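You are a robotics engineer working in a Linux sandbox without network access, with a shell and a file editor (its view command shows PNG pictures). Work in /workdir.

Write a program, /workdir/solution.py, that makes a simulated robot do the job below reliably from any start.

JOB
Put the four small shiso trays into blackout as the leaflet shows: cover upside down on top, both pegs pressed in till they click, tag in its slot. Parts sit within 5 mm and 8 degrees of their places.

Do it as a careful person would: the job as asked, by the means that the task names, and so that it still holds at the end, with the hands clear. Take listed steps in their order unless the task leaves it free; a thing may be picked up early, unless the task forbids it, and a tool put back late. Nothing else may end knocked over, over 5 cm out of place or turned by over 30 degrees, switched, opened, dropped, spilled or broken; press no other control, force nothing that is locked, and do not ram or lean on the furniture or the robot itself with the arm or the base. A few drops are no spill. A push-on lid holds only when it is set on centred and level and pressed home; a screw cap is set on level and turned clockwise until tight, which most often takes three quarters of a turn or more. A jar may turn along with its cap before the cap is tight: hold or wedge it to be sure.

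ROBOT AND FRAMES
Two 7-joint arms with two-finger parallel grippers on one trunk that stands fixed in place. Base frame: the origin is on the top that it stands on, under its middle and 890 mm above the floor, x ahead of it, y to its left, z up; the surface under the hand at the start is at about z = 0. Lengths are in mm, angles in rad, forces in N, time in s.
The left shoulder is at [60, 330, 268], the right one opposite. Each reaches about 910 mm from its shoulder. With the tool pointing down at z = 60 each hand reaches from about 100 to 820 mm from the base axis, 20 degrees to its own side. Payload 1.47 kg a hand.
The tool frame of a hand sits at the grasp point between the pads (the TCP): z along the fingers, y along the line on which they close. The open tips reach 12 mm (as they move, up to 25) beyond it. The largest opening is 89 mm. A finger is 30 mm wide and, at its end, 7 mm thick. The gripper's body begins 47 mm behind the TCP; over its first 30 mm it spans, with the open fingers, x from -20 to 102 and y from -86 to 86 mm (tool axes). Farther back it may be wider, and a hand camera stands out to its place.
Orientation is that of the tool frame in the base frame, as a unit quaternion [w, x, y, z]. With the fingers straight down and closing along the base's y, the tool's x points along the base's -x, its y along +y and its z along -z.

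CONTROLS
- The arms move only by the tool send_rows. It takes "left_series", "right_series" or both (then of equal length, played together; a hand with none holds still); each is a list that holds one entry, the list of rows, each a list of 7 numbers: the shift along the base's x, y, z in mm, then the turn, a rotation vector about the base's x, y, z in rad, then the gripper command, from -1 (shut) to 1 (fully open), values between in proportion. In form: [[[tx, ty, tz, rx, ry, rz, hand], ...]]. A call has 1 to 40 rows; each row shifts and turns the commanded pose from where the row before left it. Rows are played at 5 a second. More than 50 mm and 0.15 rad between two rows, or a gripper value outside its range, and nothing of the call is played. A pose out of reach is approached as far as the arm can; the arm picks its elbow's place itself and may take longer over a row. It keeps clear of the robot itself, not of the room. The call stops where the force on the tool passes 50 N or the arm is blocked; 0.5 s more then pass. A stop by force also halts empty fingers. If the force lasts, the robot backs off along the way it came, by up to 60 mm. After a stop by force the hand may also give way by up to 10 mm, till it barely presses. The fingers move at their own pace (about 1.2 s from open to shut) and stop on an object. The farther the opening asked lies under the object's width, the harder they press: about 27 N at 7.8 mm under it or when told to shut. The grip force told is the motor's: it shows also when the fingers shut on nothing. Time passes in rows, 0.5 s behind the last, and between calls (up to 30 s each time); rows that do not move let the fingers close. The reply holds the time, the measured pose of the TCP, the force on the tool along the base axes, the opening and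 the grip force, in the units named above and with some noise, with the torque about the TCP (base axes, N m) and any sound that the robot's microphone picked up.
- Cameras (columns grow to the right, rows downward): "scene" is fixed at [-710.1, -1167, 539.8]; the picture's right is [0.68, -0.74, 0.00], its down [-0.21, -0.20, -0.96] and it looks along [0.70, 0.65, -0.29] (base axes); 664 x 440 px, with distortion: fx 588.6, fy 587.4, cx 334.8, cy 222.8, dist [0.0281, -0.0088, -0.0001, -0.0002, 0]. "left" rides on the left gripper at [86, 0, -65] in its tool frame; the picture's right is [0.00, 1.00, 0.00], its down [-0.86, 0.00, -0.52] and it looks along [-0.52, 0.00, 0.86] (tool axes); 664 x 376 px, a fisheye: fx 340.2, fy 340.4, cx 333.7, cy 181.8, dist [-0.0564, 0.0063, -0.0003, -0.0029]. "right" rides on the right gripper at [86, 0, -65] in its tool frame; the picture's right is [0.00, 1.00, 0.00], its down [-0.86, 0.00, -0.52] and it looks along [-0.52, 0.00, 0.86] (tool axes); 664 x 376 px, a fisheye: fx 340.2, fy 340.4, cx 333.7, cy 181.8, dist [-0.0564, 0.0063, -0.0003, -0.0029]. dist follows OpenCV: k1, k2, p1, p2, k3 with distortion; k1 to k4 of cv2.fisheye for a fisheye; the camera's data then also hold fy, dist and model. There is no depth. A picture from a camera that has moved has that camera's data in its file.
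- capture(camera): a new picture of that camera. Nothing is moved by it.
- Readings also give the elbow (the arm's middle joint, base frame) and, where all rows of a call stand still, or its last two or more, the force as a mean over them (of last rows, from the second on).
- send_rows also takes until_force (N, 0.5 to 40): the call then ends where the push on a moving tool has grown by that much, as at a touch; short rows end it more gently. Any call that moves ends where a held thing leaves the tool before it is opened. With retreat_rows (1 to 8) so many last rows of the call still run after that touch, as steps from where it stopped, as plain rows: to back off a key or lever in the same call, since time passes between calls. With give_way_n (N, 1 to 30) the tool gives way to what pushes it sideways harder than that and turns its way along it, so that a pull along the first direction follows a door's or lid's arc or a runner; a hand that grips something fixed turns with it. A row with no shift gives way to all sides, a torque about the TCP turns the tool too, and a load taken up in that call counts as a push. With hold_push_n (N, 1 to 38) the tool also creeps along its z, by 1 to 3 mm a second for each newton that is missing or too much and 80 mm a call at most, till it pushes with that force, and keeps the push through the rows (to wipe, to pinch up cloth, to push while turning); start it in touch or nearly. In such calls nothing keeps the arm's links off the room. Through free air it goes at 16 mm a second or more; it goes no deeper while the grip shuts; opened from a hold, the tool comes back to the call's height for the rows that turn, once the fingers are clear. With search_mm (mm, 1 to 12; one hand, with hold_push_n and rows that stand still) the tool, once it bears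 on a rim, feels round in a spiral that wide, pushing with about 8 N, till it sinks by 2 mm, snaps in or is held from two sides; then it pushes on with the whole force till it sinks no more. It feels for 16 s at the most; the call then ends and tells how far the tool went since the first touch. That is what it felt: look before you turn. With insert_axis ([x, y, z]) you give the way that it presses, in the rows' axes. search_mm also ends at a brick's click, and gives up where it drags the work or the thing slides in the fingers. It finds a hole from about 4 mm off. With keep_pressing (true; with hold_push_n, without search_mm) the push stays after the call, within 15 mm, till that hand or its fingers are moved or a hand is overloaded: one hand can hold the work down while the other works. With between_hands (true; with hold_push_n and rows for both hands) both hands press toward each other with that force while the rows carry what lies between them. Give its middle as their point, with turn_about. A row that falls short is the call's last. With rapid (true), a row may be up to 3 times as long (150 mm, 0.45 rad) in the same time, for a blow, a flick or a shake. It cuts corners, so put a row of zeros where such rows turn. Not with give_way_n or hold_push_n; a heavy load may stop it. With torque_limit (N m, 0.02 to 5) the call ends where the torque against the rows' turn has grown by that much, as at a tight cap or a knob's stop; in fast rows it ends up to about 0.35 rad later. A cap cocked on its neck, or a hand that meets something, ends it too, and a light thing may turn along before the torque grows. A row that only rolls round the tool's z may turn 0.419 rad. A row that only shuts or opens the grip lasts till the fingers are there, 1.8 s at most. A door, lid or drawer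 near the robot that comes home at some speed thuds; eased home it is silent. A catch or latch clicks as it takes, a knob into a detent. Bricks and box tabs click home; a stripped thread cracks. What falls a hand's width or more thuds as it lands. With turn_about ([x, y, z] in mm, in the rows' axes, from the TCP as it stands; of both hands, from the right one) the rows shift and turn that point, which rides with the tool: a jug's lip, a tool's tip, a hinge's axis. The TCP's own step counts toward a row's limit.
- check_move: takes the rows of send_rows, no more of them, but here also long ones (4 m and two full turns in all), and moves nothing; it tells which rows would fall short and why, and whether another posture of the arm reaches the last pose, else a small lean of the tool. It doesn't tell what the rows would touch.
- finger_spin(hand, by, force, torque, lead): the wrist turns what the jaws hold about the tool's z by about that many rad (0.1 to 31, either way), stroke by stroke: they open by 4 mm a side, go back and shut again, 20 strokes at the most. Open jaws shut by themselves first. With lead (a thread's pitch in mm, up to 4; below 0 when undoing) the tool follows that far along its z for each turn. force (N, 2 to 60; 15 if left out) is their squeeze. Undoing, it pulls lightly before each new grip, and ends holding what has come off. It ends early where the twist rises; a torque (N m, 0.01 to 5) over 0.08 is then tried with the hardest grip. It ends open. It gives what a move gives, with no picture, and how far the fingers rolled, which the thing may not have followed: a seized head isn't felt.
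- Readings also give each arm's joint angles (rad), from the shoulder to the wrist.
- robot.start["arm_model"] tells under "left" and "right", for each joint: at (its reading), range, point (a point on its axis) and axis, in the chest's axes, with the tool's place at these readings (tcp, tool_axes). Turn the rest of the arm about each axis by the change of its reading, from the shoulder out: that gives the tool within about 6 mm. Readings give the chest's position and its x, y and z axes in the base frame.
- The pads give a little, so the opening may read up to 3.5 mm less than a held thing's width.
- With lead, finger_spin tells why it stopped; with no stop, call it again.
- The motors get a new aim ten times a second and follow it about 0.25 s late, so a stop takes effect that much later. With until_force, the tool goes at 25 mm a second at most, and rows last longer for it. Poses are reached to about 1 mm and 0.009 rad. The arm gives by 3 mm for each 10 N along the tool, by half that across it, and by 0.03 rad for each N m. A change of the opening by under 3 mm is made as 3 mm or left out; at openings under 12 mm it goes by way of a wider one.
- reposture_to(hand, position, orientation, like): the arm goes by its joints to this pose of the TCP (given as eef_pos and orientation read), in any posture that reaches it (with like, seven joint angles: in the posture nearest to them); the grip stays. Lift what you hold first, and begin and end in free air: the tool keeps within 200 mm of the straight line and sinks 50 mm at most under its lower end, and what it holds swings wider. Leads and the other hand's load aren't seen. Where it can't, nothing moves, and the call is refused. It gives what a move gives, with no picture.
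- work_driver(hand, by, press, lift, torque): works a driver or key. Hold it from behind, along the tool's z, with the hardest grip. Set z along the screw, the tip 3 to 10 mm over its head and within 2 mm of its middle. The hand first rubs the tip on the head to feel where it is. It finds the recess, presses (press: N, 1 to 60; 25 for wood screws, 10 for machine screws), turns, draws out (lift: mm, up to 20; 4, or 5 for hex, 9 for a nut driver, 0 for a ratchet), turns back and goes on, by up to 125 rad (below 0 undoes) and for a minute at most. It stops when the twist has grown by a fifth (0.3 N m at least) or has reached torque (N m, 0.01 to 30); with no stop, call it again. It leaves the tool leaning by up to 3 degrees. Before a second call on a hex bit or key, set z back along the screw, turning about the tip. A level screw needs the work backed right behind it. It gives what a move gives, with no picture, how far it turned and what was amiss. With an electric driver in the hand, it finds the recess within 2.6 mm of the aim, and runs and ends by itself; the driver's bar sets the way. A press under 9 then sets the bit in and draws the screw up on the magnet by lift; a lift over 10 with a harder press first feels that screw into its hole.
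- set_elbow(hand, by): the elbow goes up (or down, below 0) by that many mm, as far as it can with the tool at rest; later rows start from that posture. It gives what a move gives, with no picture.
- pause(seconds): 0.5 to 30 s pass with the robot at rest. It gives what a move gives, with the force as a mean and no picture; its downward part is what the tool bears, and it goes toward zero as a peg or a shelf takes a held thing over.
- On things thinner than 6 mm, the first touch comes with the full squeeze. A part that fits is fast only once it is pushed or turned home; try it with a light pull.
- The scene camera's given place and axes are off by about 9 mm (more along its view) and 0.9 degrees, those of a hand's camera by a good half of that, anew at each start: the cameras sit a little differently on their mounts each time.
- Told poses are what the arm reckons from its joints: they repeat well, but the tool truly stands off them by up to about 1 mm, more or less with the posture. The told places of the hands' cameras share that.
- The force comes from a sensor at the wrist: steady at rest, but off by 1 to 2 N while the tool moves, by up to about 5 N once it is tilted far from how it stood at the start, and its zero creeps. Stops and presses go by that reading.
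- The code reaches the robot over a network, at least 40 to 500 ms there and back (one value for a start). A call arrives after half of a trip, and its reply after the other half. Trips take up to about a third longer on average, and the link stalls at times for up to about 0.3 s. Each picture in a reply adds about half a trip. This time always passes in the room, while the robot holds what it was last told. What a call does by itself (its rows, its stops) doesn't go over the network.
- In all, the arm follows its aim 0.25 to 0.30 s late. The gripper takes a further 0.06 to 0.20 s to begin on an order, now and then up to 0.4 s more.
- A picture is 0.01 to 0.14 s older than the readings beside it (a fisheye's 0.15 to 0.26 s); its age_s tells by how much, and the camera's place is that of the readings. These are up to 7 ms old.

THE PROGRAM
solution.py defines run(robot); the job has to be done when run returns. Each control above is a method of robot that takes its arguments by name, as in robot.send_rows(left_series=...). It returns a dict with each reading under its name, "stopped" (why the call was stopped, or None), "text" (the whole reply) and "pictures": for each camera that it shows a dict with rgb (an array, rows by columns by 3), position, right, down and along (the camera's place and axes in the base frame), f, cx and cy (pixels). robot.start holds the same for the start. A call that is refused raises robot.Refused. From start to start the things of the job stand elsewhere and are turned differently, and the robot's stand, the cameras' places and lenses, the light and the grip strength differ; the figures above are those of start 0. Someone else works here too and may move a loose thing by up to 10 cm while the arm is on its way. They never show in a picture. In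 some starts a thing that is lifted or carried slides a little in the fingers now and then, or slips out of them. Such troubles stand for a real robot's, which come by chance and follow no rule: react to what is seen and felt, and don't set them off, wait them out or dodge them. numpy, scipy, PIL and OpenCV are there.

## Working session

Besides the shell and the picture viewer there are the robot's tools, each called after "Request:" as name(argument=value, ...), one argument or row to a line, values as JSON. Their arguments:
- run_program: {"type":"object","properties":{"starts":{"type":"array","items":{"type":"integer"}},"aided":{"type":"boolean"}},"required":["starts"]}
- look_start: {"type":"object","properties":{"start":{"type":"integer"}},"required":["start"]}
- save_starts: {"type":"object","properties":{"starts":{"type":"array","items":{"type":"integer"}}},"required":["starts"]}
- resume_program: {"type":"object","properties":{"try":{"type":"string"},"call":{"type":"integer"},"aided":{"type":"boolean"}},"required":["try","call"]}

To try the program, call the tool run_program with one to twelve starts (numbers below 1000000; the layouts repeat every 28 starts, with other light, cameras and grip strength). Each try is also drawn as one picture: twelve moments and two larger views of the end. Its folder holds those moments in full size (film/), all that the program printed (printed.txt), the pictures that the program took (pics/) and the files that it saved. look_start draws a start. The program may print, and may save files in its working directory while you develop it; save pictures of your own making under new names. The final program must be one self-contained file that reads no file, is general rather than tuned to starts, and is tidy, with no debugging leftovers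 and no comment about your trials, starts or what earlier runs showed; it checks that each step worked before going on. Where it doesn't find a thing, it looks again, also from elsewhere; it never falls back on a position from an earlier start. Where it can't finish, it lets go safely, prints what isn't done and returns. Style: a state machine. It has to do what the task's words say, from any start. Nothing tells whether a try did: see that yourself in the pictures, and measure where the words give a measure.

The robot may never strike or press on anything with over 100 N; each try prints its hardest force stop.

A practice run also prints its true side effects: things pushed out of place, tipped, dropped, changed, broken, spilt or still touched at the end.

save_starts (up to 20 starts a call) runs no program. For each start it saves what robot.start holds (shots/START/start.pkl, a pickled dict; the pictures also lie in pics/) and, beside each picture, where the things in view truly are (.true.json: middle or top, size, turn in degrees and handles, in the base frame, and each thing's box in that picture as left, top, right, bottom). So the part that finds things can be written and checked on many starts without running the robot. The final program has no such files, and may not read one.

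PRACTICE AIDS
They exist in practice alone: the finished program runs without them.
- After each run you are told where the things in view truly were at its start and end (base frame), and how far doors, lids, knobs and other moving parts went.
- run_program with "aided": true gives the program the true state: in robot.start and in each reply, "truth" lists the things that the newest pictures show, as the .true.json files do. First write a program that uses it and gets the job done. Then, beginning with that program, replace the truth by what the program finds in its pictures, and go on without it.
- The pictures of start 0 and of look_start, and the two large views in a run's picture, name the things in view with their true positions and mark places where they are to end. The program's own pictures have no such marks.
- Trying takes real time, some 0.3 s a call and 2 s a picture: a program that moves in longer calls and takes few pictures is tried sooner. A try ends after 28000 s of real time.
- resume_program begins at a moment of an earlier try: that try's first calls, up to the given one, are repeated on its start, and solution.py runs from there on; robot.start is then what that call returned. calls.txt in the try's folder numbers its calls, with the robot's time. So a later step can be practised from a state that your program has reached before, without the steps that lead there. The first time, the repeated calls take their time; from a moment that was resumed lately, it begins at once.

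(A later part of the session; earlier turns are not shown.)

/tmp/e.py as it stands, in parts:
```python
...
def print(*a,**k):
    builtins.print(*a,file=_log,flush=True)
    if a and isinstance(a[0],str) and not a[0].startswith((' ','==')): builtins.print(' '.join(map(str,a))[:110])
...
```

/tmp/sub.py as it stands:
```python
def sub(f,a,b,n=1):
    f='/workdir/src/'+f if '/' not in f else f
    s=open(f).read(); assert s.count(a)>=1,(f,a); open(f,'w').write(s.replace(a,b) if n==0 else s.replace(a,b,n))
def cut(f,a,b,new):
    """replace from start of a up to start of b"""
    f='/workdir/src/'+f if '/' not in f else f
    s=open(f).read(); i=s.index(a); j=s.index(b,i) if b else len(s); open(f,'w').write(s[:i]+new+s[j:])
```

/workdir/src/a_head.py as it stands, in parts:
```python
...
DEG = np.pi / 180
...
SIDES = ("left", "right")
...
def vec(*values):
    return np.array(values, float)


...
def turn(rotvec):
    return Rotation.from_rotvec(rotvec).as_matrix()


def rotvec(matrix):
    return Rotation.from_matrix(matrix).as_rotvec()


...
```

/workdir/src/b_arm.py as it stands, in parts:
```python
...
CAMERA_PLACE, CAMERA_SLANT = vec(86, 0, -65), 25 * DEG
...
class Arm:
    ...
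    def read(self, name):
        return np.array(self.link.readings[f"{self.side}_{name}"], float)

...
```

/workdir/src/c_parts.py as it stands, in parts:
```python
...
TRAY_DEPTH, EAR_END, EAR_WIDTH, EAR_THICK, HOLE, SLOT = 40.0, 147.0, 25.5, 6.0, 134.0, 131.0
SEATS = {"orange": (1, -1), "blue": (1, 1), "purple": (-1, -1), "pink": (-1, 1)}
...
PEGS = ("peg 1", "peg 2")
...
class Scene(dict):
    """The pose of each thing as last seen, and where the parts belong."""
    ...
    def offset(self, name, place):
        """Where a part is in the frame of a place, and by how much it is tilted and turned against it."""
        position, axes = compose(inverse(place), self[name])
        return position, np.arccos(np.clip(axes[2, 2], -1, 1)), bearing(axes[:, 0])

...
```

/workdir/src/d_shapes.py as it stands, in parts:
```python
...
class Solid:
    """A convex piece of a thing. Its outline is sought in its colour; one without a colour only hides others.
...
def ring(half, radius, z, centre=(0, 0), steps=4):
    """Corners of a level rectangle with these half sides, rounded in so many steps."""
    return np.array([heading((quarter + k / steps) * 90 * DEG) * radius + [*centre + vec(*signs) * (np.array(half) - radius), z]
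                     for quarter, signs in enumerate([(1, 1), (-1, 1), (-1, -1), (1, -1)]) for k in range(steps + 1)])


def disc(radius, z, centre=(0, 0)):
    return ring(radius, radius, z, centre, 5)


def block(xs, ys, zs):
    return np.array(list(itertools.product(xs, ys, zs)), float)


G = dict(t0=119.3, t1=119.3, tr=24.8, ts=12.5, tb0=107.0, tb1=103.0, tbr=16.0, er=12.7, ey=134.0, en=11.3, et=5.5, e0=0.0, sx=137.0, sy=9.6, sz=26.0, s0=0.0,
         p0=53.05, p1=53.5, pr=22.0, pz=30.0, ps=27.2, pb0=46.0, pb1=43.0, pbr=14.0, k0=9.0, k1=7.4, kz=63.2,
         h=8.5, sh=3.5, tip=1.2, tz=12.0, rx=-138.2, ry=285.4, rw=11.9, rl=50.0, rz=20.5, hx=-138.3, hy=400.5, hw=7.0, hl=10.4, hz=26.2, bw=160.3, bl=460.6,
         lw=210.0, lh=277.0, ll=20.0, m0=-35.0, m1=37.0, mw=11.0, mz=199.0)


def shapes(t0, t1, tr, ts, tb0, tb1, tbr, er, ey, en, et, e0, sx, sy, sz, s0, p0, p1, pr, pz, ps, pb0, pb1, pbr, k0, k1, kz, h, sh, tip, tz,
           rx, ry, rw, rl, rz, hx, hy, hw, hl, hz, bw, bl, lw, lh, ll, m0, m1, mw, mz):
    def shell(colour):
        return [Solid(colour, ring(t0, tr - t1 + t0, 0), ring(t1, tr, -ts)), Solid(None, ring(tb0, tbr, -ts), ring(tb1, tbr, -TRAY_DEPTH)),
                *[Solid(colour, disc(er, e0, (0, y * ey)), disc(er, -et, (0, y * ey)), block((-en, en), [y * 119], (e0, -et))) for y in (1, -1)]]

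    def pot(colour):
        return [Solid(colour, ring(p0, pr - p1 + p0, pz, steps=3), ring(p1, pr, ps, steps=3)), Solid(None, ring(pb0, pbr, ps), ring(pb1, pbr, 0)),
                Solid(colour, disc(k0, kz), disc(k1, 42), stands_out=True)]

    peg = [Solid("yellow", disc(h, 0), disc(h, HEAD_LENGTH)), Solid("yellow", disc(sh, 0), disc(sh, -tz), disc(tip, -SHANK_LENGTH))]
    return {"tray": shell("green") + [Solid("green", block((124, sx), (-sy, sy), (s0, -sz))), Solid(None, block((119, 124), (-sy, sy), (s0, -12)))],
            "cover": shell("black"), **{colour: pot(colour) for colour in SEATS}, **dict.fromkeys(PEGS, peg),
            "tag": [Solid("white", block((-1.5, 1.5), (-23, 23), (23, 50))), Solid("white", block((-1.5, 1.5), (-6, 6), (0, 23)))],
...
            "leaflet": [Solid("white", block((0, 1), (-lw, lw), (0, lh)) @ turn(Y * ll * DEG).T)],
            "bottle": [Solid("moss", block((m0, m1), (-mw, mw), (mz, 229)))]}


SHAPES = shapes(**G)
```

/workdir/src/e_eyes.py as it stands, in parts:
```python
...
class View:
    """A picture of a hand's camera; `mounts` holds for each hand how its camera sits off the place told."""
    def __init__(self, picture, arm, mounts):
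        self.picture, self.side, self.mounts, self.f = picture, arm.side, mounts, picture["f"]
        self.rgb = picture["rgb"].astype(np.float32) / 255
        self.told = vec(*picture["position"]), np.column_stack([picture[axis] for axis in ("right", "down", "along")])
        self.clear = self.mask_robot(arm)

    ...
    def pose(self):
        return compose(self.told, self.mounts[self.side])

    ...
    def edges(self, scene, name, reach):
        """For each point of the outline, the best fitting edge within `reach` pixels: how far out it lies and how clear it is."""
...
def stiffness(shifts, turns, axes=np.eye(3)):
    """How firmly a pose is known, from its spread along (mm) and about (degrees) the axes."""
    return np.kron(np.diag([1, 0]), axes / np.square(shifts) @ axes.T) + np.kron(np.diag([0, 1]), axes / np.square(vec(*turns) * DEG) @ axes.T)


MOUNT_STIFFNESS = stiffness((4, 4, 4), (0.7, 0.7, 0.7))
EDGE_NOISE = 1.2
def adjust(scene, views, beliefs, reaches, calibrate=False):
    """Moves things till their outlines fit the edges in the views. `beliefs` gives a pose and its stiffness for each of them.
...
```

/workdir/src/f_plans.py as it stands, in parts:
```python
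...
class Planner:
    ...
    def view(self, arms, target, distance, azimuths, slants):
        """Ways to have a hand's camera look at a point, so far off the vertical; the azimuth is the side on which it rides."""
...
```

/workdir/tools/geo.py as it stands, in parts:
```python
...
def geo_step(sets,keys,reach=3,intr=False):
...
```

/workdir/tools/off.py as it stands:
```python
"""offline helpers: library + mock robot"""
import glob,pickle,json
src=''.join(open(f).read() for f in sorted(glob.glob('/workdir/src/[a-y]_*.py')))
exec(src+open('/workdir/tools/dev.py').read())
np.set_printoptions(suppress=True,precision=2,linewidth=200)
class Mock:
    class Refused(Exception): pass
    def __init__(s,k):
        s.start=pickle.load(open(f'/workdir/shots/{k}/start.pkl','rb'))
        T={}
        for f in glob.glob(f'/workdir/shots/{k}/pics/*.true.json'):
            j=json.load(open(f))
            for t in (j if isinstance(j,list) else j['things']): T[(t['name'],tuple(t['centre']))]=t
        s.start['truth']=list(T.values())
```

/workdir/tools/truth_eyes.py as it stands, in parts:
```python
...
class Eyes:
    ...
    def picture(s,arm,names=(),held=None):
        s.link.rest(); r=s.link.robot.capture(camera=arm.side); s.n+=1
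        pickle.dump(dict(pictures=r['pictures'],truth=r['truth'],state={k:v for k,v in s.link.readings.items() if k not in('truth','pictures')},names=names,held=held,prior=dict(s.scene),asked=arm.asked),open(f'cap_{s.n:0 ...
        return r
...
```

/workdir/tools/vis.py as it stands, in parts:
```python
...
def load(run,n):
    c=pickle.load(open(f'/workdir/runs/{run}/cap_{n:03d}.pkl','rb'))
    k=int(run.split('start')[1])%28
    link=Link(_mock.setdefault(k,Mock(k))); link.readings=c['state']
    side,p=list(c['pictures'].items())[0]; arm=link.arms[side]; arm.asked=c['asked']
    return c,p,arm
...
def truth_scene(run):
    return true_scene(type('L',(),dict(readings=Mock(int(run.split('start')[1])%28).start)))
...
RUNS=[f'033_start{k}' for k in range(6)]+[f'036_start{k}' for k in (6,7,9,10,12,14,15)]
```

```bash
cd /workdir && cat > /tmp/v6.py <<'E'
exec(open('/workdir/tools/vis.py').read())
for run in ['033_start0','033_start5']:
    print(run)
    for n in list(range(1,17))+[28,29,36,37]:
        c,p,arm=load(run,n); P,R=arm.pose; C=np.column_stack([p[a] for a in ('right','down','along')])
        k=arm.chain.pose(arm.posture)
        print(n,arm.side[0],'base off',p['position']-P-R@vec(86,0,-65),'rot tool',rotvec(R.T@C)/DEG,'fk-told',k[0]-P,rotvec(k[1]@R.T)/DEG,P)
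print({k:v for k,v in p.items() if k!='rgb'}); print(c['state']['text'])
E
python3 /tmp/v6.py
```

```text
033_start0
1 l base off [-1.21  0.64 -0.15] rot tool [-24.42 -24.37  87.56] fk-told [ 0.22 -0.1   0.63] [-0.01 -0.07 -0.03] [377.5 562.5 375.3]
2 l base off [-1.2   0.91 -0.05] rot tool [-24.46 -24.35  87.53] fk-told [ 0.41 -0.03 -0.01] [-0.07 -0.09  0.03] [366.9 372.3 374.7]
3 l base off [-1.56  0.22 -0.12] rot tool [-24.44 -24.42  87.53] fk-told [-0.16 -0.54 -0.01] [-0.02 -0.01 -0.08] [377.7 197.3 374.5]
4 l base off [-0.86  0.18 -0.  ] rot tool [-24.39 -24.41  87.53] fk-told [ 0.41  0.19 -0.32] [-0.02  0.04  0.  ] [367.5  47.5 374.7]
5 r base off [-0.53 -1.37 -1.  ] rot tool [-24.43 -24.4   87.6 ] fk-told [0.12 0.23 0.23] [-0.05  0.    0.01] [ 380.4 -580.2  375.4]
6 r base off [-0.11 -1.78 -0.97] rot tool [-24.42 -24.45  87.58] fk-told [-0.02  0.24 -0.01] [ 0.01  0.02 -0.03] [ 350.2 -369.9  374.5]
7 r base off [-0.2  -1.16 -0.95] rot tool [-24.35 -24.34  87.53] fk-told [ 0.47 -0.79  0.37] [ 0.04  0.04 -0.06] [ 377.6 -197.3  374.6]
8 r base off [ 0.08 -0.86 -1.21] rot tool [-24.36 -24.39  87.61] fk-told [ 0.97 -0.48  0.39] [ 0.04 -0.07 -0.14] [350.5 -50.2 374.9]
9 l base off [-0.48  0.7  -0.21] rot tool [-24.34 -24.36  87.57] fk-told [-0.22 -0.61  0.44] [-0.04 -0.13 -0.17] [260.7  44.  160.7]
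10 l base off [-0.95  0.37 -0.13] rot tool [-24.35 -24.32  87.49] fk-told [0.52 0.19 0.15] [-0.01  0.05  0.11] [298.1  49.5 160.7]
11 l base off [-0.9   0.17 -0.19] rot tool [-24.44 -24.38  87.64] fk-told [0.61 0.09 0.04] [-0.05  0.02 -0.02] [289.8  60.7 160.4]
12 r base off [-0.15 -0.86 -1.26] rot tool [-24.4  -24.36  87.6 ] fk-told [0.34 0.03 0.46] [ 0.02 -0.06 -0.03] [ 330.  -209.5  199.9]
13 r base off [-0.35 -1.26 -1.4 ] rot tool [-24.45 -24.23  87.59] fk-told [ 0.44 -0.22  0.05] [ 0.03 -0.14  0.03] [ 345.3 -207.3  200.2]
14 r base off [ 0.19 -1.7  -1.01] rot tool [-24.28 -24.46  87.59] fk-told [ 0.47 -0.2   0.26] [ 0.03 -0.11 -0.05] [ 321.3 -177.3  200.2]
15 l base off [-1.01  0.08 -0.39] rot tool [-24.56 -24.42  87.49] fk-told [-0.01 -0.29  0.03] [0.13 0.   0.07] [417.4  43.6 146. ]
16 l base off [-0.99 -0.04 -0.52] rot tool [-24.52 -24.44  87.59] fk-told [ 0.42 -0.59  0.52] [-0.03 -0.07 -0.07] [ 280.7 -136.2  173.3]
28 r base off [-0.04 -1.27 -1.22] rot tool [-24.3  -24.27  87.62] fk-told [0.21 0.28 0.03] [0.   0.14 0.03] [ 389.3 -245.1  172.6]
29 r base off [-0.36 -1.26 -1.62] rot tool [-24.41 -24.46  87.58] fk-told [0.58 0.27 0.55] [-0.06 -0.14 -0.04] [ 391.3 -245.9  152.6]
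36 r base off [-0.13 -1.19 -1.24] rot tool [-24.38 -24.34  87.56] fk-told [-0.   -0.3  -0.04] [-0.05 -0.04 -0.02] [182.3 -15.1  99.7]
37 r base off [-0.17 -1.28 -1.17] rot tool [-24.33 -24.34  87.51] fk-told [ 0.65 -0.    0.4 ] [ 0.03  0.03 -0.05] [220.4 -45.3 251.7]
033_start5
1 l base off [-0.2  -1.03 -0.24] rot tool [-24.39 -24.38  87.6 ] fk-told [ 0.1  -0.2  -0.92] [-0.1   0.02 -0.06] [377.8 562.3 374.5]
2 l base off [ 0.17 -0.91 -0.11] rot tool [-24.31 -24.34  87.53] fk-told [0.13 0.29 0.09] [0.07 0.   0.  ] [366.7 371.6 374.9]
3 l base off [-0.21 -1.45 -0.08] rot tool [-24.42 -24.33  87.48] fk-told [-0.69 -0.32  0.52] [-0.02  0.01 -0.05] [377.7 196.3 374.4]
4 l base off [ 0.13 -1.12 -0.1 ] rot tool [-24.34 -24.36  87.43] fk-told [-0.67  0.09 -0.65] [-0.03  0.05  0.03] [367.6  47.2 374.8]
5 r base off [ 1.17  1.21 -1.51] rot tool [-24.34 -24.32  87.53] fk-told [-0.28  0.48  0.04] [-0.01  0.13  0.04] [ 380.8 -580.   374.5]
6 r base off [ 1.25  0.79 -1.63] rot tool [-24.43 -24.37  87.59] fk-told [-0.33 -0.02  0.37] [-0.07 -0.   -0.03] [ 350.4 -368.8  374. ]
7 r base off [ 0.89  1.11 -1.52] rot tool [-24.43 -24.25  87.56] fk-told [-0.01 -0.05  0.27] [ 0.1  -0.08  0.01] [ 377.  -196.7  374.5]
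8 r base off [ 1.75  1.87 -1.83] rot tool [-24.29 -24.48  87.57] fk-told [-0.1   0.11  0.54] [0.03 0.01 0.05] [349.4 -51.3 375.7]
9 l base off [ 0.66 -1.   -0.17] rot tool [-24.4  -24.5   87.45] fk-told [ 0.15 -0.39  0.76] [-0.04 -0.04  0.01] [276.5  37.8 160.5]
10 l base off [ 0.09 -1.1  -0.3 ] rot tool [-24.36 -24.31  87.62] fk-told [-0.04  0.18 -0.12] [-0.05  0.08 -0.02] [314.2  42.6 161. ]
11 l base off [-0.32 -1.51 -0.13] rot tool [-24.46 -24.34  87.64] fk-told [-0.08 -0.21  0.31] [-0.02 -0.01 -0.14] [304.4  54.9 159.9]
12 r base off [ 1.64  1.69 -1.44] rot tool [-24.34 -24.49  87.49] fk-told [-0.15 -0.03  0.06] [-0.06  0.08  0.06] [ 309.9 -228.4  200.5]
13 r base off [ 1.18  2.02 -1.67] rot tool [-24.28 -24.39  87.6 ] fk-told [ 0.05  0.03 -0.14] [-0.01  0.05 -0.08] [ 324.8 -226.   200.3]
14 r base off [ 1.74  0.95 -1.56] rot tool [-24.43 -24.36  87.5 ] fk-told [ 0.31 -0.16  0.44] [-0.04 -0.03  0.04] [ 301.9 -195.7  199.8]
15 r base off [ 1.69  1.06 -1.97] rot tool [-24.57 -24.35  87.56] fk-told [0.45 0.11 0.39] [0.03 0.03 0.03] [470.9 100.8 147.5]
16 l base off [ 0.5  -1.26 -0.01] rot tool [-24.43 -24.56  87.52] fk-told [-0.22 -0.27  0.63] [ 0.03 -0.05 -0.03] [435.3 137.1 243. ]
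28 l base off [ 0.43 -1.23 -0.48] rot tool [-24.52 -24.46  87.51] fk-told [-0.58 -0.07 -0.52] [ 0.01  0.06 -0.01] [ 263.7 -149.6  153.6]
29 l base off [ 0.5  -1.58  0.07] rot tool [-24.44 -24.49  87.54] fk-told [ 0.52  0.32 -0.44] [ 0.12 -0.04  0.03] [ 279.5 -173.7  282.5]
36 r base off [ 0.94  1.11 -1.86] rot tool [-24.45 -24.44  87.52] fk-told [-0.06  0.12  0.56] [ 0.04 -0.11  0.03] [ 305.9 -343.3  160.3]
37 l base off [ 0.53 -0.74 -0.45] rot tool [-24.45 -24.39  87.53] fk-told [ 0.01  0.1  -0.08] [-0.04 -0.01  0.04] [214.2  52.3 100.9]
{'position': array([299. ,  35. , 165.6]), 'right': array([-0.19, -0.98, -0.  ]), 'down': array([-0.84,  0.16,  0.52]), 'along': array([-0.51,  0.1 , -0.86]), 'f': 340.2, 'cx': 333.7, 'cy': 181.8, 'fy': 340.4, 'dist': array([-0.06,  0.01, -0.  , -0.  ]), 'model': 'fisheye', 'age_s': 0.193}
t: 514.4
left_eef_pos: [214.2, 52.3, 100.9]
left_orientation: [-0.001, 0.995, -0.096, 0.001]
left_wrist_force: [-1.0, 0.5, -0.7]
left_mean force: [-0.96, 0.45, -0.76]
left_moment: [-0.07, -0.17, 0.0]
left_gripper_width: 44.0
left_finger_force: 0.0
left_joint angles: [1.007, -0.297, 0.061, 2.752, 0.024, 0.686, 0.855]
left_elbow: [37.9, 359.2, 563.9]
right_eef_pos: [233.1, -783.3, 337.4]
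right_orientation: [0.019, 0.966, 0.255, 0.024]
right_wrist_force: [0.9, -0.4, -0.1]
right_mean force: [0.89, -0.34, 0.0]
right_moment: [0.04, 0.16, 0.03]
right_gripper_width: 0.0
right_finger_force: 22.3
right_joint angles: [0.586, -0.731, -1.304, 1.709, -0.686, 1.585, -1.208]
right_elbow: [-65.9, -475.1, 495.1]
chest position: [-0.1, 0.0, 268.0]
chest axes: [[1.0, 0.0, 0.0], [0.0, 1.0, 0.0], [0.0, 0.0, 1.0]]
```

```bash
cd /workdir && cat > /tmp/v7.py <<'E'
exec(open('/workdir/tools/vis.py').read())
import sys
for run in RUNS[int(sys.argv[1]):10:2]:
  for side in SIDES:
    line=f'{run} {side[0]}'
    for mode in 'ac':
        sc,m,B=pickle.load(open(f'/tmp/fit2_{run}.pkl','rb')); sc=Scene(sc); views=[]
        for n in range(1,15):
            c,p,arm=load(run,n)
            if arm.side!=side: continue
            v=View(p,arm,m); views.append(v)
            if mode=='c': v.told=(arm.pose[0]+arm.pose[1]@vec(86,0,-65),v.told[1])
        BB={k:(B[k][0],stiffness((5,5,2),(.2,.2,3))+0*B[k][1]) if B[k][1][2,2]>1 else B[k] for k in ('tray',*SEATS,'cover','board')}
        adjust(sc,views,BB,(4,3,2,2),True)
        e=[v.edges(sc,k,3) for k in BB for v in views]; o=np.concatenate([x.offsets[x.strengths>.5] for x in e])
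        line+=f" | {mode} res {np.median(abs(o)):.3f} tray {sc['tray'][0]-B['tray'][0][0]} m {m[side][0]} {rotvec(m[side][1])/DEG}"
    print(line)
E
python3 /tmp/v7.py 0 > /tmp/o0 & python3 /tmp/v7.py 1 > /tmp/o1; wait; cat /tmp/o0 /tmp/o1
```

```text
033_start0 l | a res 0.187 tray [-0.09  1.32  0.31] m [ 3.04 -1.22  1.39] [-0.37  0.17  0.37] | c res 0.202 tray [ 0.64  0.72 -0.09] m [ 2.88 -1.52  1.79] [-0.33  0.18  0.39]
033_start0 r | a res 0.194 tray [-0.65 -0.71 -0.4 ] m [-3.53 -2.48 -2.21] [-0.43 -0.18  0.07] | c res 0.199 tray [-0.62  0.66  0.19] m [-3.72 -3.18 -1.69] [-0.46 -0.16  0.05]
033_start2 l | a res 0.167 tray [-0.98  0.69  0.48] m [0.48 1.82 4.93] [ 0.17 -0.09 -0.18] | c res 0.173 tray [-0.21  0.55  0.6 ] m [0.69 1.53 4.88] [ 0.2  -0.1  -0.18]
033_start2 r | a res 0.165 tray [-0.18 -1.52 -0.11] m [-0.76  4.78 -4.11] [-0.39  0.56 -0.1 ] | c res 0.168 tray [-0.6  -0.32  0.31] m [-0.7   4.12 -3.5 ] [-0.4   0.55 -0.08]
033_start4 l | a res 0.187 tray [-1.1  -0.59  0.29] m [-4.12  3.4  -2.97] [ 0.12  0.13 -0.14] | c res 0.182 tray [-0.66  0.01  0.21] m [-3.88  2.88 -2.77] [ 0.13  0.13 -0.14]
033_start4 r | a res 0.209 tray [ 0.74  0.12 -0.38] m [-3.76 -0.43 -7.66] [0.04 0.34 0.26] | c res 0.204 tray [-0.56  0.26  0.45] m [-3.82 -1.25 -7.44] [-0.01  0.36  0.26]
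036_start6 l | a res 0.198 tray [ 0.07  1.62 -0.27] m [  0.56   2.43 -12.39] [ 0.49 -0.02  0.43] | c res 0.184 tray [-0.4   0.69 -0.11] m [  0.37   1.74 -12.49] [ 0.46 -0.01  0.43]
036_start6 r | a res 0.194 tray [-2.01  0.67  0.16] m [1.34 3.57 0.02] [-0.1   0.04 -0.28] | c res 0.212 tray [-0.59  0.83  0.56] m [1.24 2.82 0.91] [-0.14  0.06 -0.36]
036_start9 l | a res 0.215 tray [0.26 1.22 0.01] m [ 4.59  2.84 -1.17] [0.28 0.17 0.31] | c res 0.234 tray [ 0.36  0.4  -0.01] m [ 5.12  2.61 -1.1 ] [0.3  0.08 0.33]
036_start9 r | a res 0.183 tray [-1.09 -0.4  -0.09] m [-2.32  2.58 -4.18] [-0.    0.67  0.5 ] | c res 0.180 tray [-0.23  0.46  0.07] m [-2.21  1.95 -3.46] [-0.03  0.65  0.48]
033_start1 l | a res 0.201 tray [ 0.41 -0.8   2.57] m [-4.46  3.75 10.13] [-0.67  0.04 -0.48] | c res 0.203 tray [-0.94 -0.92  2.09] m [-4.67  3.3  10.71] [-0.65  0.07 -0.45]
033_start1 r | a res 0.228 tray [-1.04  0.47 -0.23] m [-2.    8.48  9.3 ] [-0.03 -0.06  0.23] | c res 0.231 tray [-0.14 -1.02  0.1 ] m [-1.97  6.04 10.26] [-0.06 -0.04  0.24]
033_start3 l | a res 0.188 tray [-0.55  0.66  0.83] m [2.76 0.59 6.62] [0.42 0.03 0.3 ] | c res 0.183 tray [-0.05  0.11  0.81] m [2.83 0.24 6.67] [0.43 0.03 0.31]
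033_start3 r | a res 0.190 tray [ 0.08 -1.17  0.03] m [-7.11 -0.78  2.2 ] [ 0.31 -0.42  0.1 ] | c res 0.195 tray [0.55 0.2  0.82] m [-7.2  -1.45  2.48] [ 0.27 -0.41  0.11]
033_start5 l | a res 0.226 tray [ 0.42 -1.01  0.1 ] m [ 5.92 -0.34  3.74] [-0.3  -0.02 -0.07] | c res 0.223 tray [0.23 0.04 0.31] m [ 6.13 -0.79  3.65] [-0.31 -0.05 -0.07]
033_start5 r | a res 0.211 tray [ 1.82  2.56 -1.11] m [ 1.7  -0.92  0.31] [-0.25  0.71 -0.35] | c res 0.224 tray [ 0.36  1.29 -0.45] m [ 1.8  -1.96  1.07] [-0.31  0.7  -0.36]
036_start7 l | a res 0.182 tray [1.4  0.16 0.1 ] m [ 0.72 -0.9  -1.17] [ 0.21  0.11 -0.13] | c res 0.186 tray [ 0.69 -0.1   0.13] m [ 0.56 -1.06 -1.15] [ 0.24  0.13 -0.16]
036_start7 r | a res 0.183 tray [-1.19  1.3   0.4 ] m [1.03 6.14 5.49] [-0.5   0.51  0.06] | c res 0.187 tray [0.03 0.23 1.05] m [1.12 5.61 5.96] [-0.51  0.5   0.07]
036_start10 l | a res 0.195 tray [0.44 1.45 0.4 ] m [ 2.11 -2.6  -3.51] [-0.1   0.28 -0.16] | c res 0.211 tray [0.25 0.26 0.29] m [ 1.82 -2.89 -3.63] [-0.07  0.33 -0.16]
036_start10 r | a res 0.164 tray [-2.   -0.72  0.05] m [ 0.07 -0.72  5.32] [-0.02 -0.07 -0.34] | c res 0.160 tray [-0.35  0.21  0.21] m [-0.11 -1.71  6.52] [-0.05 -0.05 -0.32]
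```

```bash
cd /workdir
python3 - <<'E'
exec(open('/tmp/sub.py').read())
f='e_eyes.py'
sub(f,'''        self.told = vec(*picture["position"]), np''','''        self.told = arm.pose[0] + arm.pose[1] @ CAMERA_PLACE, np''')
sub(f,"MOUNT_STIFFNESS = stiffness((4, 4, 4), (0.7, 0.7, 0.7))","MOUNT_STIFFNESS = stiffness((4, 4, 8), (0.5, 0.5, 0.5))")
f='d_shapes.py'
cut(f,"G = dict(","SHAPES = ",'''G = dict(t0=119.3, t1=119.3, tr=24.8, ts=12.5, tb0=107.0, tb1=103.0, tbr=16.0, er=12.7, ey=134.0, en=11.3, et=5.5, e0=0.0, sx=137.0, sy=9.6, sz=26.0, s0=0.0,
         p0=53.05, p1=53.5, pr=22.0, pz=30.0, ps=27.2, pb0=46.0, pb1=43.0, pbr=14.0, k0=9.0, k1=7.4, kz=63.2,
         h0=9.0, h1=8.0, h2=9.0, hz0=0.0, hz1=18.0, sh=3.7, tip=1.2, tz=12.0, tl=18.0, rx=-138.2, ry=285.4, rw=11.9, rl=50.0, rz=20.5, hx=-138.3, hy=400.5, hw=7.0, hl=10.4, hz=26.2, bw=160.3, bl=460.6,
         lw=210.0, lh=277.0, ll=20.0, m0=-35.0, m1=37.0, mw=11.0, mz=199.0, st=4)


def shapes(t0, t1, tr, ts, tb0, tb1, tbr, er, ey, en, et, e0, sx, sy, sz, s0, p0, p1, pr, pz, ps, pb0, pb1, pbr, k0, k1, kz, h0, h1, h2, hz0, hz1, sh, tip, tz, tl,
           rx, ry, rw, rl, rz, hx, hy, hw, hl, hz, bw, bl, lw, lh, ll, m0, m1, mw, mz, st):
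    def shell(colour):
        return [Solid(colour, ring(t0, tr - t1 + t0, 0, steps=st), ring(t1, tr, -ts, steps=st)), Solid(None, ring(tb0, tbr, -ts), ring(tb1, tbr, -TRAY_DEPTH)),
                *[Solid(colour, disc(er, e0, (0, y * ey)), disc(er, -et, (0, y * ey)), block((-en, en), [y * 119], (e0, -et))) for y in (1, -1)]]

    def pot(colour):
        return [Solid(colour, ring(p0, pr - p1 + p0, pz, steps=3), ring(p1, pr, ps, steps=3)), Solid(None, ring(pb0, pbr, ps), ring(pb1, pbr, 0)),
                Solid(colour, disc(k0, kz), disc(k1, 30), stands_out=True), Solid(None, ring(40, 10, 30), ring(38, 10, 42))]

    peg = [Solid("yellow", disc(h0, hz0), disc(h1, 9)), Solid("yellow", disc(h1, 9), disc(h2, hz1)), Solid("yellow", disc(sh, 0), disc(sh, -tz), disc(tip, -tl))]
    return {"tray": shell("green") + [Solid("green", block((124, sx), (-sy, sy), (s0, -sz))), Solid("green", block((119, 125), (-sy, sy), (s0, -10)))],
            "cover": shell("black"), **{colour: pot(colour) for colour in SEATS}, **dict.fromkeys(PEGS, peg),
            "tag": [Solid("white", block((-1.5, 1.5), (-23, 23), (23, 50))), Solid("white", block((-1.5, 1.5), (-6, 6), (0, 23)))],
            "board": [Solid("white", ring((bw, bl), 14, 0), ring((bw, bl), 14, -1)), Solid("grey", block((rx - rw, rx + rw), (ry - rl, ry + rl), (0, rz)), stands_out=True),
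                      Solid("grey", block((hx - hw, hx + hw), (hy - hl, hy + hl), (0, hz)), stands_out=True)],
            "leaflet": [Solid("white", block((0, 1), (-lw, lw), (0, lh)) @ turn(Y * ll * DEG).T)],
            "bottle": [Solid("moss", block((m0, m1), (-mw, mw), (mz, 229)))]}


''')
E
cat > /tmp/v3.py <<'E'
exec(open('/workdir/tools/vis.py').read()); exec(open('/workdir/tools/geo.py').read())
import sys
G['st']=int(sys.argv[1]); SHAPES=shapes(**G)
data=[]
for run in RUNS:
    sc,m,B=pickle.load(open(f'/tmp/fit2_{run}.pkl','rb')); sc=Scene(sc)
    data.append((sc,m,B,[View(*load(run,n)[1:],m) for n in range(1,15)]))
keys='t0 t1 tr ts er ey en et e0 sx sy sz s0 p0 p1 pr pz ps k0 k1 kz rx ry rw rl rz hx hy hw hl hz bw bl lw lh m0 m1 mw mz'.split()
for it,reach in enumerate((4,3,2,2,2)):
    for sc,m,B,views in data: adjust(sc,views,B,(reach,reach),True)
    sd,res=geo_step([(m,B,[(v,sc,{n:n for n in B}) for v in views]) for sc,m,B,views in data],keys,reach)
print({k:float(G[k]) for k in keys})
print(res)
for run,(sc,m,B,views) in zip(RUNS,data):
    if G['st']==4: print('   ',*[f"{n[:3]}{np.round(sc[n][0]-B[n][0][0],1)}" for n in B]); pickle.dump((dict(sc),m,B),open(f'/tmp/fit3_{run}.pkl','wb'))
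E
python3 /tmp/v3.py 3 > /tmp/o0 & python3 /tmp/v3.py 4 > /tmp/o1; wait; cat /tmp/o0 /tmp/o1| sed 's/np.float64//g; s/np.int64//g'
python3 - <<'E'
exec(open('/workdir/tools/vis.py').read())
for k in range(28):
    s=truth_scene(f'x_start{k}'); o=s.offset('tag',s['board']); print(k,o[0],round(o[2]/DEG),end=' | ')
E
```

```text
{'t0': 119.42, 't1': 118.82, 'tr': 24.06, 'ts': 12.68, 'er': 12.71, 'ey': 133.99, 'en': 11.19, 'et': 3.67, 'e0': 1.25, 'sx': 136.93, 'sy': 9.67, 'sz': 26.59, 's0': 1.45, 'p0': 53.08, 'p1': 53.49, 'pr': 22.05, 'pz': 29.73, 'ps': 26.87, 'k0': 9.04, 'k1': 5.92, 'kz': 63.08, 'rx': -138.25, 'ry': 285.06, 'rw': 11.76, 'rl': 49.9, 'rz': 20.37, 'hx': -138.33, 'hy': 400.18, 'hw': 7.02, 'hl': 10.41, 'hz': 26.33, 'bw': 160.29, 'bl': 460.39, 'lw': 210.34, 'lh': 275.44, 'm0': -34.13, 'm1': 37.09, 'mw': 10.78, 'mz': 198.3}
{('tray', (0)): (21106, (0.0), (0.2)), ('tray', (4)): (2214, (-0.01), (0.24)), ('pot', (0)): (35194, (-0.01), (0.21)), ('pot', (2)): (6010, (-0.05), (0.33)), ('board', (0)): (9589, (0.01), (0.17)), ('board', (1)): (4198, (-0.01), (0.2)), ('leaflet', (0)): (8100, (0.01), (0.41)), ('bottle', (0)): (2023, (-0.17), (0.64)), ('tray', (2)): (2355, (0.0), (0.23)), ('tray', (3)): (2727, (0.02), (0.25)), ('cover', (0)): (6755, (-0.03), (0.19)), ('board', (2)): (963, (-0.01), (0.16)), ('tray', (5)): (315, (0.14), (0.31)), ('cover', (2)): (658, (-0.11), (0.23)), ('cover', (3)): (734, (-0.12), (0.23))}
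{'t0': 119.41, 't1': 118.77, 'tr': 24.72, 'ts': 12.79, 'er': 12.71, 'ey': 133.98, 'en': 11.18, 'et': 3.67, 'e0': 1.25, 'sx': 136.93, 'sy': 9.67, 'sz': 26.59, 's0': 1.44, 'p0': 53.08, 'p1': 53.49, 'pr': 22.05, 'pz': 29.72, 'ps': 26.85, 'k0': 9.04, 'k1': 5.91, 'kz': 63.07, 'rx': -138.24, 'ry': 285.07, 'rw': 11.76, 'rl': 49.9, 'rz': 20.38, 'hx': -138.33, 'hy': 400.19, 'hw': 7.02, 'hl': 10.41, 'hz': 26.32, 'bw': 160.29, 'bl': 460.39, 'lw': 210.34, 'lh': 275.45, 'm0': -34.13, 'm1': 37.08, 'mw': 10.78, 'mz': 198.28}
{('tray', (0)): (21101, (-0.0), (0.21)), ('tray', (4)): (2214, (-0.01), (0.24)), ('pot', (0)): (35184, (-0.01), (0.21)), ('pot', (2)): (5976, (-0.03), (0.33)), ('board', (0)): (9591, (0.01), (0.17)), ('board', (1)): (4199, (-0.01), (0.2)), ('leaflet', (0)): (8110, (0.02), (0.42)), ('bottle', (0)): (2024, (-0.17), (0.65)), ('tray', (2)): (2351, (-0.0), (0.23)), ('tray', (3)): (2725, (0.02), (0.25)), ('cover', (0)): (6767, (-0.03), (0.2)), ('board', (2)): (962, (-0.01), (0.16)), ('tray', (5)): (313, (0.13), (0.3)), ('cover', (2)): (655, (-0.1), (0.23)), ('cover', (3)): (734, (-0.11), (0.23))}
    tra[-0.3  0.7 -0.1] ora[0.6 0.2 0.1] blu[ 1.1  0.8 -0.2] pur[0.6 0.9 0.1] pin[0.5 0.6 0.2] cov[ 0.6  0.7 -0.5] boa[0.8 0.4 0.2] lea[ 3.5 -0.2  0.2] bot[ 0.3  0.6 -0.2]
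    tra[-0.3 -0.9 -0.1] ora[ 0.  -1.2 -0.1] blu[ 0.3 -1.1  0.2] pur[-0.3 -0.9  0.1] pin[-0.4 -0.9  0. ] cov[-1.4 -2.1 -0.2] boa[-0.3 -1.4  0.4] lea[ 2.1 -1.5  0.2] bot[ 0.2 -0.2 -0.1]
    tra[-0.5  0.   0.1] ora[ 0.  -0.4 -0.3] blu[-4.7  0.3  0.1] pur[ 0.1  0.1 -0. ] pin[-0.2 -0.4 -0.3] cov[-0.4  0.2  0.2] boa[ 0.2 -0.   0.3] lea[ 2.7 -3.   0.4] bot[-0.2  0.4 -0.2]
    tra[ 0.4  0.2 -0.1] ora[ 0.2 -0.2  0.1] blu[-0.3 -0.1  0.2] pur[-0.  -0.2  0.2] pin[ 0.  -0.3  0. ] cov[ 0.8 -0.5 -0.4] boa[ 0.6 -0.3  0.2] lea[ 3.9 -0.7  0.2] bot[ 0.4  0.1 -0.2]
    tra[-0.6  0.2 -0. ] ora[-0.9  0.  -0.1] blu[-5.3  1.1  0.7] pur[-1.   0.2  0.1] pin[-0.9  0.1 -0.1] cov[-0.6  0.3 -0.3] boa[-0.8  0.1 -0. ] lea[1.7 0.5 0.6] bot[-0.2  0.5 -0.1]
    tra[ 0.3  0.9 -0.2] ora[0.6 0.2 0.5] blu[0.9 0.2 0.2] pur[-0.3  0.3  0.1] pin[-0.1 -0.3  0.1] cov[ 1.1  0.5 -0.6] boa[ 0.7 -0.1  0.4] lea[3.3 0.8 0.4] bot[ 0.5  0.3 -0.2]
    tra[-0.5  0.8  0. ] ora[-0.1  0.1 -0.2] blu[-0.1  0.2  0.3] pur[-0.1 -0.1 -0.1] pin[-0.1 -0.  -0. ] cov[ 0.1  0.5 -0.1] boa[ 0.  -0.4  0. ] lea[ 2.7 -0.2  0.5] bot[-0.2  0.3 -0.2]
    tra[ 0.4  0.1 -0. ] ora[ 0.5  1.1 -0.1] blu[-0.4  1.4  0.4] pur[-0.2  0.2 -0.1] pin[ 0.3  0.1 -0.3] cov[ 0.7  0.7 -0.1] boa[0.8 0.3 0.3] lea[3.2 0.4 0.4] bot[ 0.1  0.2 -0. ]
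    tra[-0.1  0.4 -0.2] ora[ 0.1 -0.1  0.1] blu[-0.4  0.3  0.2] pur[-0.1  0.7 -0. ] pin[-0.   0.1  0.1] cov[-0.3  0.5 -0.3] boa[0.1 0.2 0.2] lea[2.1 0.2 0.2] bot[-0.   0.7 -0.1]
    tra[-0.2  0.2 -0.2] ora[ 0.1 -0.1 -0.1] blu[ 0.1 -5.5  0.8] pur[-0.1  0.3  0.2] pin[-0.2  0.1  0.2] cov[-0.2  0.2 -0.2] boa[-0.1 -0.   0.1] lea[ 2.2 -0.2  0.2] bot[ 0.1  0.3 -0.1]
    tra[ 0.1  0.4 -0. ] ora[ 0.1 -1.   0. ] blu[-0.3 -1.4  0.7] pur[ 0.4 -0.6  0. ] pin[ 0.  -0.4  0. ] cov[-0.2 -0.7 -0.3] boa[ 0.1 -0.6 -0. ] lea[ 2.2 -0.7  0.5] bot[-0.2 -0.1 -0.2]
    tra[-0.1 -0.4 -0.2] ora[-0.1 -0.2 -0.4] blu[-1.1 -3.4  0.2] pur[-0.5  0.1  0.2] pin[-0.3  0.1 -0. ] cov[-0.7 -1.6  0. ] boa[-0.1 -0.4  0.5] lea[ 1.9 -3.8  0.1] bot[-0.   0.4 -0.1]
    tra[-0.  -0.7 -0. ] ora[ 0.3 -0.6 -0.2] blu[ 0.6 -0.1 -0.3] pur[ 0.1 -0.1 -0. ] pin[ 0.1 -0.3  0. ] cov[-1.2 -0.6 -0.1] boa[-0.1 -0.8  0.4] lea[ 2.1 -0.9  0.2] bot[ 0.1  0.7 -0.2]
0 [-137.  400.    4.] -180 | 1 [-138.  400.    4.] -180 | 2 [-139.    399.64    4.  ] -180 | 3 [-138.  400.    4.] -180 | 4 [-138.  400.    4.] -180 | 5 [-138.  400.    4.] -180 | 6 [-138.  400.    4.] -180 | 7 [-135.01  400.7     4.  ] -180 | 8 [-139.  400.    4.] -180 | 9 [-138.  400.    4.] -180 | 10 [-138.  400.    4.] -180 | 11 [-138.  400.    4.] -180 | 12 [-135.01  400.7     4.  ] -180 | 13 [-138.  400.    4.] -180 | 14 [-138.  400.    4.] -180 | 15 [-135.  401.    4.] -180 | 16 [-140.98  398.6     4.  ] -180 | 17 [-135.01  400.7     4.  ] -180 | 18 [-138.  400.    4.] -180 | 19 [-136.  401.    4.] -180 | 20 [-138.  400.    4.] -180 | 21 [-136.01  400.69    4.  ] -180 | 22 [-138.  400.    4.] -180 | 23 [-136.  401.    4.] -180 | 24 [-138.  400.    4.] -180 | 25 [-138.  400.    4.] -180 | 26 [-139.  400.    4.] -180 | 27 [-138.  400.    4.] -180 | 
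```

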